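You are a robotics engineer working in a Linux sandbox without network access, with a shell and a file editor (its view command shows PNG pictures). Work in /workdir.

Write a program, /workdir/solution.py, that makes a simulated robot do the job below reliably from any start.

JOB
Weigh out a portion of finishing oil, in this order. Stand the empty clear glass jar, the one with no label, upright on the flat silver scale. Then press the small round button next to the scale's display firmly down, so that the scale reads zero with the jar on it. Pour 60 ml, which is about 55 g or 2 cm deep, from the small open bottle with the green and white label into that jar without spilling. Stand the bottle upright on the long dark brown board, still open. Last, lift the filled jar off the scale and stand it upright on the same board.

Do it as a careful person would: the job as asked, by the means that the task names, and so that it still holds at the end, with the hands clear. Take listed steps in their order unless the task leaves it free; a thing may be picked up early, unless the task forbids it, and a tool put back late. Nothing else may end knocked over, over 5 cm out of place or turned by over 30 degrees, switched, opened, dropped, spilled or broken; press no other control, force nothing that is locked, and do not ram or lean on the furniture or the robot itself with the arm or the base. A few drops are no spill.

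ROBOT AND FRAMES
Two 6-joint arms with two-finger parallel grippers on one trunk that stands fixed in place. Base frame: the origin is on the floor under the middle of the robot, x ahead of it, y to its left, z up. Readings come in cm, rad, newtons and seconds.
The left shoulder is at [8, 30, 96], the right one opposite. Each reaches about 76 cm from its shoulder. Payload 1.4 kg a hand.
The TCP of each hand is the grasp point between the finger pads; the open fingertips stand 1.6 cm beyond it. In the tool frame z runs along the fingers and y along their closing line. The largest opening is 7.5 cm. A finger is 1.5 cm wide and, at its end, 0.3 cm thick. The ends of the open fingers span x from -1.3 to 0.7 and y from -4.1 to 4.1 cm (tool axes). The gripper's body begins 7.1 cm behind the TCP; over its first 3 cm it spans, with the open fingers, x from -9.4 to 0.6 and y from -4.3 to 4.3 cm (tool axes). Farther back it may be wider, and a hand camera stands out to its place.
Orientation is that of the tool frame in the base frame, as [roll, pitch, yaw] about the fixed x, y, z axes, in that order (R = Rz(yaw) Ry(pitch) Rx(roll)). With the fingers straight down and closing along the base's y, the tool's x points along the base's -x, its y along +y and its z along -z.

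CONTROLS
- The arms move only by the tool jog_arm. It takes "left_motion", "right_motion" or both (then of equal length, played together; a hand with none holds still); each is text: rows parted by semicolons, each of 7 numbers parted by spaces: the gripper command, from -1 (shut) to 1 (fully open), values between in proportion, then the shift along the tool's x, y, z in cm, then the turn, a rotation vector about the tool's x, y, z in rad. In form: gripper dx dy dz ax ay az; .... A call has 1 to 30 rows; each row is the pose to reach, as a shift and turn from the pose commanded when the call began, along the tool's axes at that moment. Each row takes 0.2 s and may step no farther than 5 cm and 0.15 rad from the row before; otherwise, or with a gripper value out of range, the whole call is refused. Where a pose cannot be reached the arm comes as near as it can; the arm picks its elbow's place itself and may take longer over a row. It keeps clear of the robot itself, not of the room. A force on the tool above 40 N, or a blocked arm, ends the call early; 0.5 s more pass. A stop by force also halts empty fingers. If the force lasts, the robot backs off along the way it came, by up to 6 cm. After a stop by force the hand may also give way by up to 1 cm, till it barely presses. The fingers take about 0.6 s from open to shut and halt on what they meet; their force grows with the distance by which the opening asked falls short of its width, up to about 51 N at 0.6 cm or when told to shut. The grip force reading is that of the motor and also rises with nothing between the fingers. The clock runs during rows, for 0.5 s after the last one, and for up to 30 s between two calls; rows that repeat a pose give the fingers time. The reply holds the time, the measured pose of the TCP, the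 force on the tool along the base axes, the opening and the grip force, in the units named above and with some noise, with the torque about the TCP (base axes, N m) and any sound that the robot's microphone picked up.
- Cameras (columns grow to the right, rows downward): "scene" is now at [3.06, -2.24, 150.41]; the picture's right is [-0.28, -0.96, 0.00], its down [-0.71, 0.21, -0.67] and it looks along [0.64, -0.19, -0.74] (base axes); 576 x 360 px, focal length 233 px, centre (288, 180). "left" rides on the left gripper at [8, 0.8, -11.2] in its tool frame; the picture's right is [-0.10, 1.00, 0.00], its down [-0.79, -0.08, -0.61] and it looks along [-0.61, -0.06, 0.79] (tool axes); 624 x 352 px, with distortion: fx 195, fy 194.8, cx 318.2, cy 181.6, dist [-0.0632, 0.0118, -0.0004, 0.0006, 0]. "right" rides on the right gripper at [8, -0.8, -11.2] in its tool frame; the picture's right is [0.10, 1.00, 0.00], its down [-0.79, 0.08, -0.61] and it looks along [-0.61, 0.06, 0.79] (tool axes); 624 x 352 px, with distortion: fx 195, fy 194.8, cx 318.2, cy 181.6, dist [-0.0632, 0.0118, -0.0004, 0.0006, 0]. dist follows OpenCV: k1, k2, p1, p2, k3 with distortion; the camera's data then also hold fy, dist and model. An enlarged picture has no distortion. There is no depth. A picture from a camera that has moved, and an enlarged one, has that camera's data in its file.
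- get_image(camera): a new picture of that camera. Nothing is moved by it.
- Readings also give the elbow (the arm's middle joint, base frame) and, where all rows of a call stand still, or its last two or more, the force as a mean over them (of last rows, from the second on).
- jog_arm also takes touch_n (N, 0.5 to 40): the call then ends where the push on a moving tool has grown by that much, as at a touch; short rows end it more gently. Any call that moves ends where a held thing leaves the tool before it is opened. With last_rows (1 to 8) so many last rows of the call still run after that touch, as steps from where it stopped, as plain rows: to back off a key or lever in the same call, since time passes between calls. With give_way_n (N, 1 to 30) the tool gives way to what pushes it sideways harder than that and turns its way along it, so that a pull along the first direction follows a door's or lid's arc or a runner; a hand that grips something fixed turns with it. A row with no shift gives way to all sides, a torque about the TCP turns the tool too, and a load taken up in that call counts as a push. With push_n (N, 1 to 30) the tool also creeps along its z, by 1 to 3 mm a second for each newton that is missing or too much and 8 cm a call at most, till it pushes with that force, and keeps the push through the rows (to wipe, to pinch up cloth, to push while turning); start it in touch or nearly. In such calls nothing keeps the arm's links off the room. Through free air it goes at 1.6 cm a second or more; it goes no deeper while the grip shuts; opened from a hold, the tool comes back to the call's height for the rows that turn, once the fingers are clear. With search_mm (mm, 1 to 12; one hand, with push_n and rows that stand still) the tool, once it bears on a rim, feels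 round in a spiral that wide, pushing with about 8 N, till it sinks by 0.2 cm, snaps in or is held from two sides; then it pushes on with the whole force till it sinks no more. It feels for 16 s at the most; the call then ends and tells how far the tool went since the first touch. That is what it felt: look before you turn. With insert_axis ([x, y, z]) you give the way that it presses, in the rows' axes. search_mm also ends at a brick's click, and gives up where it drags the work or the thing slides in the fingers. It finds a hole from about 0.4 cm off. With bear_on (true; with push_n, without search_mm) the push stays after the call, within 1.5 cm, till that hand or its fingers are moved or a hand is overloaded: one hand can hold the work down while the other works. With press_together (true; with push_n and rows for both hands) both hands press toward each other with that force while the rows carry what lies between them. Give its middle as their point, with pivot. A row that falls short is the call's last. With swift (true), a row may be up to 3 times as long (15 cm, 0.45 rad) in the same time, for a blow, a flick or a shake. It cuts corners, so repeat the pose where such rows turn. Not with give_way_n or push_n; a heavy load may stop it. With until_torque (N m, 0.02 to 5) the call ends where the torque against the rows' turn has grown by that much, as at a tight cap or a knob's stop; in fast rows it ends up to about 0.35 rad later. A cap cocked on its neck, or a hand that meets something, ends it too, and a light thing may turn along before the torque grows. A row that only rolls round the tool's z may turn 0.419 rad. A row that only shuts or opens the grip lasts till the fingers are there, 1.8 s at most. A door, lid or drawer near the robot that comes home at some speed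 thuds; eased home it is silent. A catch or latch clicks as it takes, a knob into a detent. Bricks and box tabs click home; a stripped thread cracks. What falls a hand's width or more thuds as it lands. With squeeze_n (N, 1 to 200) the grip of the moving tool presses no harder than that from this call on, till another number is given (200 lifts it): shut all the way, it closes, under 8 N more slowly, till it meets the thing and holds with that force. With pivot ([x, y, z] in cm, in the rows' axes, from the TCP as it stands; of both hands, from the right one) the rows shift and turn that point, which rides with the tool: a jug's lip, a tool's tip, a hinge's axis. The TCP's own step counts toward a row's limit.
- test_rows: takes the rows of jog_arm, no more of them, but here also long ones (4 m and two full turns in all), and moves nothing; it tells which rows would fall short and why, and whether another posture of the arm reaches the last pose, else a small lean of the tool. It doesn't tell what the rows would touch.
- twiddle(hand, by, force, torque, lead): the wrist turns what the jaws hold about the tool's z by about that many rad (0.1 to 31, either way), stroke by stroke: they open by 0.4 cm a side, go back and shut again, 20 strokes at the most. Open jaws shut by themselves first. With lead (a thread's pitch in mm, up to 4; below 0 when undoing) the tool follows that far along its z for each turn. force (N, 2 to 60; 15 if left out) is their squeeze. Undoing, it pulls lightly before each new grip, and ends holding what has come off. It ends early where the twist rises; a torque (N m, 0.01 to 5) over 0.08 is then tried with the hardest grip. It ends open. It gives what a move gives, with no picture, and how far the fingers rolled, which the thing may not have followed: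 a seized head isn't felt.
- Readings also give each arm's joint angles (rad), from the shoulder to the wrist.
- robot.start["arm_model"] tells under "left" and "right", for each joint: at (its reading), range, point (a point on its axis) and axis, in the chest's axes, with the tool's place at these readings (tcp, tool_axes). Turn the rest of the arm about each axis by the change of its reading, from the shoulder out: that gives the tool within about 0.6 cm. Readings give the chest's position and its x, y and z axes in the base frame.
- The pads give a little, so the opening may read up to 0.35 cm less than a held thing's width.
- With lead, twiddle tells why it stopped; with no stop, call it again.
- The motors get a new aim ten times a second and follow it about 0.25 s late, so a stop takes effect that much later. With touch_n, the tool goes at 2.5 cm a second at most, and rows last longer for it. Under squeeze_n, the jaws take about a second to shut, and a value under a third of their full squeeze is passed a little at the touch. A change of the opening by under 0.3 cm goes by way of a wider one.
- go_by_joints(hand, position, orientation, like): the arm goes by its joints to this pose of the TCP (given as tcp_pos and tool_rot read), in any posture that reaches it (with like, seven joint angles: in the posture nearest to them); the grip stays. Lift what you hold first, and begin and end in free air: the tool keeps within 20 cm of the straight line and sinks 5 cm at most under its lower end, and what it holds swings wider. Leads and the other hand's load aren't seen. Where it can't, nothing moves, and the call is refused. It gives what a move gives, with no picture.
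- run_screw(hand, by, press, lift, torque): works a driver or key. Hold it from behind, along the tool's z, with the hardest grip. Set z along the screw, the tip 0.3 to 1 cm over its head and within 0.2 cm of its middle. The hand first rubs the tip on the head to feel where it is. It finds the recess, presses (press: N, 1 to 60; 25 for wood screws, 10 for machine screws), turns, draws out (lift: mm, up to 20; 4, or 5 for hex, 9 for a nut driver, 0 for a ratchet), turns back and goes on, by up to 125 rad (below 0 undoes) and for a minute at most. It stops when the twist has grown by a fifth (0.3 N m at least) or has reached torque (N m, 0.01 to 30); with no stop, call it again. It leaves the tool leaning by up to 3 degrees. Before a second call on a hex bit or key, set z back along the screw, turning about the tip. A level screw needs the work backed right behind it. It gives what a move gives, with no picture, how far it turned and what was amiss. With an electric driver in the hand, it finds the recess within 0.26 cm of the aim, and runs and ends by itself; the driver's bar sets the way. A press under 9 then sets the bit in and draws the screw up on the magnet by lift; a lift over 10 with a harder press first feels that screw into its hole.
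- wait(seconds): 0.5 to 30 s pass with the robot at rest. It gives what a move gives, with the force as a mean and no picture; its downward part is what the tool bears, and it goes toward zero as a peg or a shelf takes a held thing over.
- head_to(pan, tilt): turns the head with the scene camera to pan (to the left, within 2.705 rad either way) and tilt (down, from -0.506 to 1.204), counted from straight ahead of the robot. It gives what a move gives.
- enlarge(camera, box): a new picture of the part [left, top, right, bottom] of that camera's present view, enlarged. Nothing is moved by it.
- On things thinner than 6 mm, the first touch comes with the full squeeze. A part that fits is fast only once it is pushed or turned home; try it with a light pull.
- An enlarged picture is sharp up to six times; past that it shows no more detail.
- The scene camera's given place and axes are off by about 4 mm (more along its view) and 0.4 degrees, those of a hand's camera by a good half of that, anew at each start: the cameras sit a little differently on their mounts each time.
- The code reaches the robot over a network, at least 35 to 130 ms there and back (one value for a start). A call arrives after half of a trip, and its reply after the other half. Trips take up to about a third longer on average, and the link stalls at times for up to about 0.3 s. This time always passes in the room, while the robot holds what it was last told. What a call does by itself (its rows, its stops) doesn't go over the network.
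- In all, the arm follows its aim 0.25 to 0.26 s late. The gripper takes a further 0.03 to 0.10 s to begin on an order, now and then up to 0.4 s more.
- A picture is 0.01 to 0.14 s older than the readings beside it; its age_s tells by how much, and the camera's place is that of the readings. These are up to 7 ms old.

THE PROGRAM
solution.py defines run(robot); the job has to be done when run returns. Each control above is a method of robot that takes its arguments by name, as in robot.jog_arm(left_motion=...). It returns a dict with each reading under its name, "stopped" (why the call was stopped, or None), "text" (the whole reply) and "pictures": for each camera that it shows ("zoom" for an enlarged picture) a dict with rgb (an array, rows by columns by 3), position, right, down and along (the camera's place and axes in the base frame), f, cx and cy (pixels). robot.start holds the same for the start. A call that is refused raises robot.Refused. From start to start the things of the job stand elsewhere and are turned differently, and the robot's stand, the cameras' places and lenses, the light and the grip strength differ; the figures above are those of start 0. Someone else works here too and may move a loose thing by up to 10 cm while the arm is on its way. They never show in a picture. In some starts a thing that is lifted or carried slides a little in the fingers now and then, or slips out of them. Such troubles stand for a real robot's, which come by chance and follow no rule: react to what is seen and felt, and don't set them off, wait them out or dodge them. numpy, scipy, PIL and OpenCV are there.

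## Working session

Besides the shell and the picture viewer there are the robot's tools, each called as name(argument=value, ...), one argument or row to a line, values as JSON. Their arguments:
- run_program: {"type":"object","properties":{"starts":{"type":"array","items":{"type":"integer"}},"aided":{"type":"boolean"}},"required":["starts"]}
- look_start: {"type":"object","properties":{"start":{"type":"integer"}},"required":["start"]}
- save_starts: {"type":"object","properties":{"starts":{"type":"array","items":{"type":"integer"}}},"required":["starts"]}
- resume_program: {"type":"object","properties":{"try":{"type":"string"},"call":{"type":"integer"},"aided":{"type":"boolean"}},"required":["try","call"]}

Start 0 reads:
clock: 0.0
left_tcp_pos: [39.67, 29.85, 88.58]
left_tool_rot: [-3.141, -0.004, 3.131]
left_wrist_force: [-0.9, -0.2, -0.4]
left_torque: [0.0, 0.02, -0.03]
left_gripper_width: 7.52
left_grip_force: 0.0
left_joint angles: [0.005, 0.466, 0.0, 1.625, 1.052, 1.571, -0.005]
left_elbow: [19.75, 30.01, 119.51]
right_tcp_pos: [39.77, -30.17, 88.43]
right_tool_rot: [-3.14, 0.002, 3.141]
right_wrist_force: [-0.3, -0.4, -0.3]
right_torque: [-0.01, 0.02, -0.02]
right_gripper_width: 7.52
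right_grip_force: 0.0
right_joint angles: [-0.003, 0.468, 0.0, 1.627, 1.044, 1.573, -0.003]
right_elbow: [20.04, -29.9, 119.72]
chest position: [0.01, -0.01, 96.0]
chest axes: [[1.0, 0.0, 0.0], [0.0, 1.0, 0.0], [0.0, 0.0, 1.0]]
head pan, tilt: [-0.284, 0.836]
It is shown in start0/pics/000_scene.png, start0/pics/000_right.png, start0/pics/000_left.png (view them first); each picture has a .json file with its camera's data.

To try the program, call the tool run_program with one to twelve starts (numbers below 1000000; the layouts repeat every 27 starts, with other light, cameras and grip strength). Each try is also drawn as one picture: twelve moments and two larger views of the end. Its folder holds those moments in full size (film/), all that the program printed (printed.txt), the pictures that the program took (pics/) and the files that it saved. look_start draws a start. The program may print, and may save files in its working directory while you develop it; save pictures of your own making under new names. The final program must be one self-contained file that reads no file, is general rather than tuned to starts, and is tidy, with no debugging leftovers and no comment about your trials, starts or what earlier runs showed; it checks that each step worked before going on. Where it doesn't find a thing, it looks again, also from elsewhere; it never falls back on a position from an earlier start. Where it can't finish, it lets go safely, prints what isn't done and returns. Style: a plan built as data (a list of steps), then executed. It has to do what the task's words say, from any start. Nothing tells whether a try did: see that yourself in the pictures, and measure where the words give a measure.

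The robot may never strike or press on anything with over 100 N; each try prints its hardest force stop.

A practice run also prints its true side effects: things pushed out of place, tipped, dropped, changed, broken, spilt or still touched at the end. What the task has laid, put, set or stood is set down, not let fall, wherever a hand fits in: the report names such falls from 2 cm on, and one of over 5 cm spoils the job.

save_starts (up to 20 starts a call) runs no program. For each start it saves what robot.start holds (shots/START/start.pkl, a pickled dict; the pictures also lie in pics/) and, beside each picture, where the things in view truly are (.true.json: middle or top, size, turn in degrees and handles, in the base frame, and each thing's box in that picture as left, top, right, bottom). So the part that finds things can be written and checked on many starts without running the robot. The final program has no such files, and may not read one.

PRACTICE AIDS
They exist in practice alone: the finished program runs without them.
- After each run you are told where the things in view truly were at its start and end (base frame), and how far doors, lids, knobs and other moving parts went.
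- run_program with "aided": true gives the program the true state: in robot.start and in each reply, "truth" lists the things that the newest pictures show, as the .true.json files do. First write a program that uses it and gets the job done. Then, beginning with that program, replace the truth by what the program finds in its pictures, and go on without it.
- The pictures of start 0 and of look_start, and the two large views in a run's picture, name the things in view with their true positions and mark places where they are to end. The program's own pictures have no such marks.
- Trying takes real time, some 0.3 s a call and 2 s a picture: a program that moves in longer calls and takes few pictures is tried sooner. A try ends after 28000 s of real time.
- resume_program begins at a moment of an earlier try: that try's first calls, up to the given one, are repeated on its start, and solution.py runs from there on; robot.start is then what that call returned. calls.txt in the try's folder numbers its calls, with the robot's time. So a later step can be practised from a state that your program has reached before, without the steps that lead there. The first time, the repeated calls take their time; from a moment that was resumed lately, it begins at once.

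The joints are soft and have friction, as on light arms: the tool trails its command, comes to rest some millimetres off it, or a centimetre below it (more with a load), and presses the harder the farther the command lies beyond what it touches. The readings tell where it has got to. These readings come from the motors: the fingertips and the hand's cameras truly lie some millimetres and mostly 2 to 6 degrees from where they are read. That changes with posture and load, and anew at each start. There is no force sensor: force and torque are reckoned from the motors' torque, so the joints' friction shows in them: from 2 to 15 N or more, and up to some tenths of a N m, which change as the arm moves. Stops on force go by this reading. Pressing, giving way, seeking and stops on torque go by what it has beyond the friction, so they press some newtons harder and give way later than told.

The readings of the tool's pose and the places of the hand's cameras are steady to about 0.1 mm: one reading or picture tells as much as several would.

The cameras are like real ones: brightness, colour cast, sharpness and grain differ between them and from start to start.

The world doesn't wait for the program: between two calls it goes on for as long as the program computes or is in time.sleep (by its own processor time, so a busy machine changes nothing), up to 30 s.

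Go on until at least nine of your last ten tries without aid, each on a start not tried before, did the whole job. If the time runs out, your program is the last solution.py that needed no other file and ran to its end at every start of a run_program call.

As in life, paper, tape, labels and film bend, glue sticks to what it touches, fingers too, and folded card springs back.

```bash
cd /workdir; ls -laR . | head -50; cat start0/pics/*.json; nproc; free -g; python3 -c "import cv2, scipy, numpy; print(cv2.__version__, scipy.__version__, numpy.__version__)"; pip list 2>/dev/null
```

```text
.:
total 16
drwxr-xr-x  4 agent agent 4096 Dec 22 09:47 .
drwxr-xr-x 22 root  root  4096 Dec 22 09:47 ..
drwxr-xr-x  2 agent agent 4096 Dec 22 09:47 pics
drwxr-xr-x  3 agent agent 4096 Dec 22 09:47 start0

./pics:
total 8
drwxr-xr-x 2 agent agent 4096 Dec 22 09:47 .
drwxr-xr-x 4 agent agent 4096 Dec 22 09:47 ..

./start0:
total 12
drwxr-xr-x 3 agent agent 4096 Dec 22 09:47 .
drwxr-xr-x 4 agent agent 4096 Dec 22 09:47 ..
drwxr-xr-x 2 agent agent 4096 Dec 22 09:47 pics

./start0/pics:
total 888
drwxr-xr-x 2 agent agent   4096 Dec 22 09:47 .
drwxr-xr-x 3 agent agent   4096 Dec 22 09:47 ..
-rw-r--r-- 1 agent agent    273 Jan  1  1970 000_left.json
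-rw-r--r-- 1 agent agent 279050 Jan  1  1970 000_left.png
-rw-r--r-- 1 agent agent    275 Jan  1  1970 000_right.json
-rw-r--r-- 1 agent agent 273721 Jan  1  1970 000_right.png
-rw-r--r-- 1 agent agent    195 Jan  1  1970 000_scene.json
-rw-r--r-- 1 agent agent 331513 Jan  1  1970 000_scene.png
{"position": [31.74, 30.73, 99.85], "right": [0.1077, 0.9942, -0.0004], "down": [0.7879, -0.0851, 0.61], "along": [0.6064, -0.066, -0.7925], "f": 195.0, "cx": 318.2, "cy": 181.6, "fy": 194.8, "dist": [-0.0632, 0.0118, -0.0004, 0.0006, 0], "model": "radial", "age_s": 0.093}{"position": [31.74, -30.93, 99.64], "right": [-0.0967, 0.9953, -0.0009], "down": [0.786, 0.0769, 0.6134], "along": [0.6106, 0.0587, -0.7898], "f": 195.0, "cx": 318.2, "cy": 181.6, "fy": 194.8, "dist": [-0.0632, 0.0118, -0.0004, 0.0006, 0], "model": "radial", "age_s": 0.094}{"position": [3.06, -2.24, 150.41], "right": [-0.2805, -0.9598, 0.0], "down": [-0.7118, 0.208, -0.6708], "along": [0.6439, -0.1882, -0.7416], "f": 233.0, "cx": 288.0, "cy": 180.0, "age_s": 0.072}2
               total        used        free      shared  buff/cache   available
Mem:               3           0           3           0           0           3
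Swap:              0           0           0
4.12.0 1.16.1 2.3.5
```

View /workdir/start0/pics/000_scene.png

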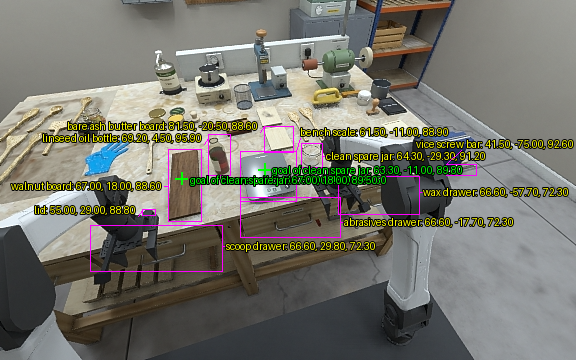

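View /workdir/start0/pics/000_right.png

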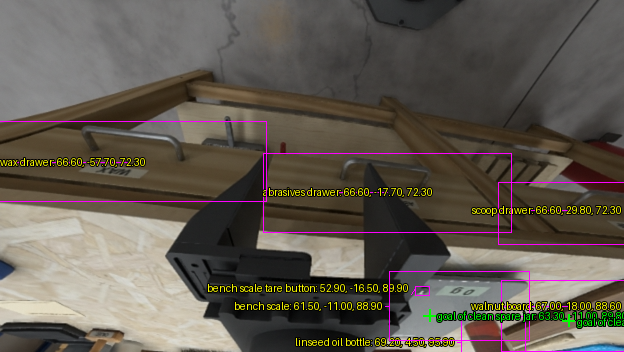

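View /workdir/start0/pics/000_left.png

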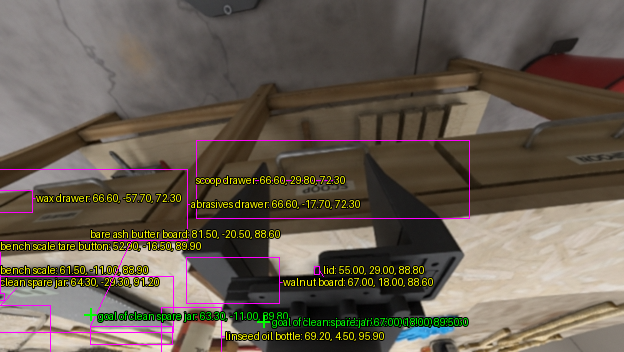

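save_starts(
  starts=[0,1,2,3,4,5,6,7,8,9,10,11,12,13,14,15,16],
)

```text
shots/0: start.pkl, pics/000_scene.true.json, pics/000_right.true.json, pics/000_left.true.json
shots/1: start.pkl, pics/000_scene.true.json, pics/000_right.true.json, pics/000_left.true.json
shots/2: start.pkl, pics/000_scene.true.json, pics/000_right.true.json, pics/000_left.true.json
shots/3: start.pkl, pics/000_scene.true.json, pics/000_right.true.json, pics/000_left.true.json
shots/4: start.pkl, pics/000_scene.true.json, pics/000_right.true.json, pics/000_left.true.json
shots/5: start.pkl, pics/000_scene.true.json, pics/000_right.true.json, pics/000_left.true.json
shots/6: start.pkl, pics/000_scene.true.json, pics/000_right.true.json, pics/000_left.true.json
shots/7: start.pkl, pics/000_scene.true.json, pics/000_right.true.json, pics/000_left.true.json
shots/8: start.pkl, pics/000_scene.true.json, pics/000_right.true.json, pics/000_left.true.json
shots/9: start.pkl, pics/000_scene.true.json, pics/000_right.true.json, pics/000_left.true.json
shots/10: start.pkl, pics/000_scene.true.json, pics/000_right.true.json, pics/000_left.true.json
shots/11: start.pkl, pics/000_scene.true.json, pics/000_right.true.json, pics/000_left.true.json
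shots/12: start.pkl, pics/000_scene.true.json, pics/000_right.true.json, pics/000_left.true.json
shots/13: start.pkl, pics/000_scene.true.json, pics/000_right.true.json, pics/000_left.true.json
shots/14: start.pkl, pics/000_scene.true.json, pics/000_right.true.json, pics/000_left.true.json
shots/15: start.pkl, pics/000_scene.true.json, pics/000_right.true.json, pics/000_left.true.json
shots/16: start.pkl, pics/000_scene.true.json, pics/000_right.true.json, pics/000_left.true.json
```

```bash
cd /workdir; ls -R shots/0; cat shots/0/pics/000_scene.true.json; echo; python3 -c "
import pickle
d=pickle.load(open('shots/0/start.pkl','rb'))
for k,v in d.items():
    if k=='pictures':
        for c,p in v.items(): print(c,{a:(b if a!='rgb' else b.shape) for a,b in p.items()})
    else: print(k,repr(v))
"
```

```text
shots/0:
pics
start.pkl

shots/0/pics:
000_left.json
000_left.png
000_left.true.json
000_right.json
000_right.png
000_right.true.json
000_scene.json
000_scene.png
000_scene.true.json
{"time_s": 0.0, "things": [{"name": "clean spare jar", "centre": [64.3, -29.3, 91.2], "size": [7.4, 7.3, 6.4], "yaw": 15.0, "tilt": 0, "foot_top_z": [88.0, 94.4], "box": [301, 143, 322, 167]}, {"name": "bench scale pan", "top": [63.3, -11.0, 89.8], "size": [14.6, 14.0], "yaw": -90.0}, {"name": "bench scale tare button", "centre": [52.9, -16.5, 89.9], "handles": [[52.9, -16.5, 90.1]], "moves": "slides", "axis": [0.0, 0.0, -1.0], "now": -0.0, "shut_open": [0.0, 0.2]}, {"name": "linseed oil bottle", "centre": [69.2, 4.5, 95.9], "size": [5.6, 5.6, 15.8], "yaw": 156.0, "tilt": 0, "foot_top_z": [88.0, 103.8], "box": [208, 134, 230, 175]}, {"name": "walnut board", "centre": [67.0, 18.0, 88.6], "size": [32.0, 9.8, 1.2], "yaw": 0.0, "tilt": 0, "foot_top_z": [88.0, 89.2], "box": [168, 149, 201,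 221]}, {"name": "lid", "centre": [55.0, 29.0, 88.8], "size": [3.1, 3.1, 1.6], "yaw": -90.0, "tilt": 0, "foot_top_z": [88.0, 89.6], "box": [142, 209, 155, 215]}, {"name": "bench scale", "centre": [61.5, -11.0, 88.9], "size": [17.0, 22.0, 1.8], "yaw": -90.0, "tilt": 0, "foot_top_z": [88.0, 89.8], "box": [240, 151, 296, 201]}, {"name": "scoop drawer", "centre": [66.6, 29.8, 72.3], "handles": [[46.5, 29.8, 73.5]], "moves": "slides", "axis": [-1.0, 0.0, 0.0], "now": 0.0, "shut_open": [0.0, 33.0], "box": [90, 225, 222, 271]}, {"name": "abrasives drawer", "centre": [66.6, -17.7, 72.3], "handles": [[46.5, -17.7, 73.5]], "moves": "slides", "axis": [-1.0, 0.0, 0.0], "now": 0.0, "shut_open": [0.0, 33.0], "box": [240, 197, 340, 237]}, {"name": "wax drawer", "centre": [66.6, -57.7, 72.3], "handles": [[46.5, -57.7, 73.5]], "moves": "slides", "axis": [-1.0, 0.0, 0.0], "now": 0.0, "shut_open": [0.0, 33.0], "box": [338, 176, 419, 214]}, {"name": "bare ash butter board", "centre": [81.5, -20.5, 88.6], "size": [15.0, 9.5, 1.2], "yaw": 0.0, "tilt": 0, "foot_top_z": [88.0, 89.2], "box": [264, 126, 293, 152]}, {"name": "vice screw bar", "centre": [41.5, -75.0, 92.6], "handles": [[41.3, -75.0, 92.6]], "moves": "turns", "axis": [-1.0, 0.0, 0.0], "pivot": [43.1, -75.0, 92.6], "now": 0.0, "shut_open": [0.0, 200.0], "box": [446, 164, 476, 175]}]}
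stopped None
text 'clock: 0.0\nleft_tcp_pos: [39.67, 29.85, 88.58]\nleft_tool_rot: [-3.141, -0.004, 3.131]\nleft_wrist_force: [-0.9, -0.2, -0.4]\nleft_torque: [0.0, 0.02, -0.03]\nleft_gripper_width: 7.52\nleft_grip_force: 0.0\nleft_joint angles: [0.005, 0.466, 0.0, 1.625, 1.052, 1.571, -0.005]\nleft_elbow: [19.75, 30.01, 119.51]\nright_tcp_pos: [39.77, -30.17, 88.43]\nright_tool_rot: [-3.14, 0.002, 3.141]\nright_wrist_force: [-0.3, -0.4, -0.3]\nright_torque: [-0.01, 0.02, -0.02]\nright_gripper_width: 7.52\nright_grip_force: 0.0\nright_joint angles: [-0.003, 0.468, 0.0, 1.627, 1.044, 1.573, -0.003]\nright_elbow: [20.04, -29.9, 119.72]\nchest position: [0.01, -0.01, 96.0]\nchest axes: [[1.0, 0.0, 0.0], [0.0, 1.0, 0.0], [0.0, 0.0, 1.0]]\nhead pan, tilt: [-0.284, 0.836]'
clock 0.0
left_tcp_pos [39.67, 29.85, 88.58]
left_tool_rot [-3.141, -0.004, 3.131]
left_wrist_force [-0.9, -0.2, -0.4]
left_torque [0.0, 0.02, -0.03]
left_gripper_width 7.52
left_grip_force 0.0
left_joint angles [0.005, 0.466, 0.0, 1.625, 1.052, 1.571, -0.005]
left_elbow [19.75, 30.01, 119.51]
right_tcp_pos [39.77, -30.17, 88.43]
right_tool_rot [-3.14, 0.002, 3.141]
right_wrist_force [-0.3, -0.4, -0.3]
right_torque [-0.01, 0.02, -0.02]
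right_gripper_width 7.52
right_grip_force 0.0
right_joint angles [-0.003, 0.468, 0.0, 1.627, 1.044, 1.573, -0.003]
right_elbow [20.04, -29.9, 119.72]
chest position [0.01, -0.01, 96.0]
chest axes [[1.0, 0.0, 0.0], [0.0, 1.0, 0.0], [0.0, 0.0, 1.0]]
head pan, tilt [-0.284, 0.836]
scene {'position': array([  3.06,  -2.24, 150.41]), 'right': array([-0.2805, -0.9598,  0.    ]), 'down': array([-0.7118,  0.208 , -0.6708]), 'along': array([ 0.6439, -0.1882, -0.7416]), 'f': 233.0, 'cx': 288.0, 'cy': 180.0, 'age_s': 0.072, 'rgb': (360, 576, 3)}
right {'position': array([ 31.74, -30.93,  99.64]), 'right': array([-9.670e-02,  9.953e-01, -9.000e-04]), 'down': array([0.786 , 0.0769, 0.6134]), 'along': array([ 0.6106,  0.0587, -0.7898]), 'f': 195.0, 'cx': 318.2, 'cy': 181.6, 'fy': 194.8, 'dist': array([-0.0632,  0.0118, -0.0004,  0.0006,  0.    ]), 'model': 'radial', 'age_s': 0.094, 'rgb': (352, 624, 3)}
left {'position': array([31.74, 30.73, 99.85]), 'right': array([ 1.077e-01,  9.942e-01, -4.000e-04]), 'down': array([ 0.7879, -0.0851,  0.61  ]), 'along': array([ 0.6064, -0.066 , -0.7925]), 'f': 195.0, 'cx': 318.2, 'cy': 181.6, 'fy': 194.8, 'dist': array([-0.0632,  0.0118, -0.0004,  0.0006,  0.    ]), 'model': 'radial', 'age_s': 0.093, 'rgb': (352, 624, 3)}
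arm_model {'left': {'at': [0.00489, 0.46653, 0.0, 1.62508, 1.05261, 1.57045, -0.00541], 'range': [[-2.58309, 3.01942], [-1.53589, 2.05949], [0.0, 0.0], [0.03491, 3.05433], [-1.53589, 1.53589], [0.03491, 3.10669], [-2.05949, 2.05949]], 'point': [[6.0, 30.0, -4.09], [8.0, 29.99, 0.0], [8.0, 29.99, 0.0], [19.87, 29.93, 23.58], [44.11, 29.81, 16.59], [48.04, 29.8, 9.18], [44.08, 29.81, 5.66]], 'axis': [[0.0, 0.0, -1.0], [0.0049, 1.0, 0.0], [0.0, 0.0, 0.0], [0.0049, 1.0, 0.0], [0.0049, 1.0, 0.0], [1.0, -0.0049, -0.0026], [0.0026, 0.0003, 1.0]], 'slides': [False, False, False, False, False, False, False], 'tcp': [39.65, 29.85, -7.43], 'tool_axes': [[-0.9999, 0.0102, 0.0026], [0.0102, 0.9999, -0.0003], [-0.0026, -0.0003, -1.0]]}, 'right': {'at': [-0.00384, 0.46827, 0.0, 1.62752, 1.04406, 1.57219, -0.00314], 'range': [[-2.58309, 3.01942], [-1.53589, 2.05949], [0.0, 0.0], [0.03491, 3.05433], [-1.53589, 1.53589], [0.03491, 3.10669], [-2.05949, 2.05949]], 'point': [[6.0, -30.0, -4.09], [8.0, -30.01, 0.0], [8.0, -30.01, 0.0], [19.91, -30.05, 23.56], [44.12, -30.14, 16.47], [48.09, -30.16, 9.08], [44.14, -30.15, 5.54]], 'axis': [[0.0, 0.0, 1.0], [0.0038, 1.0, 0.0], [0.0, 0.0, 0.0], [0.0038, 1.0, 0.0], [0.0038, 1.0, 0.0], [-1.0, 0.0038, -0.0018], [0.0017, -0.0013, -1.0]], 'slides': [False, False, False, False, False, False, False], 'tcp': [39.76, -30.16, -7.57], 'tool_axes': [[-1.0, 0.0006, -0.0017], [0.0006, 1.0, -0.0013], [0.0017, -0.0013, -1.0]]}}
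```

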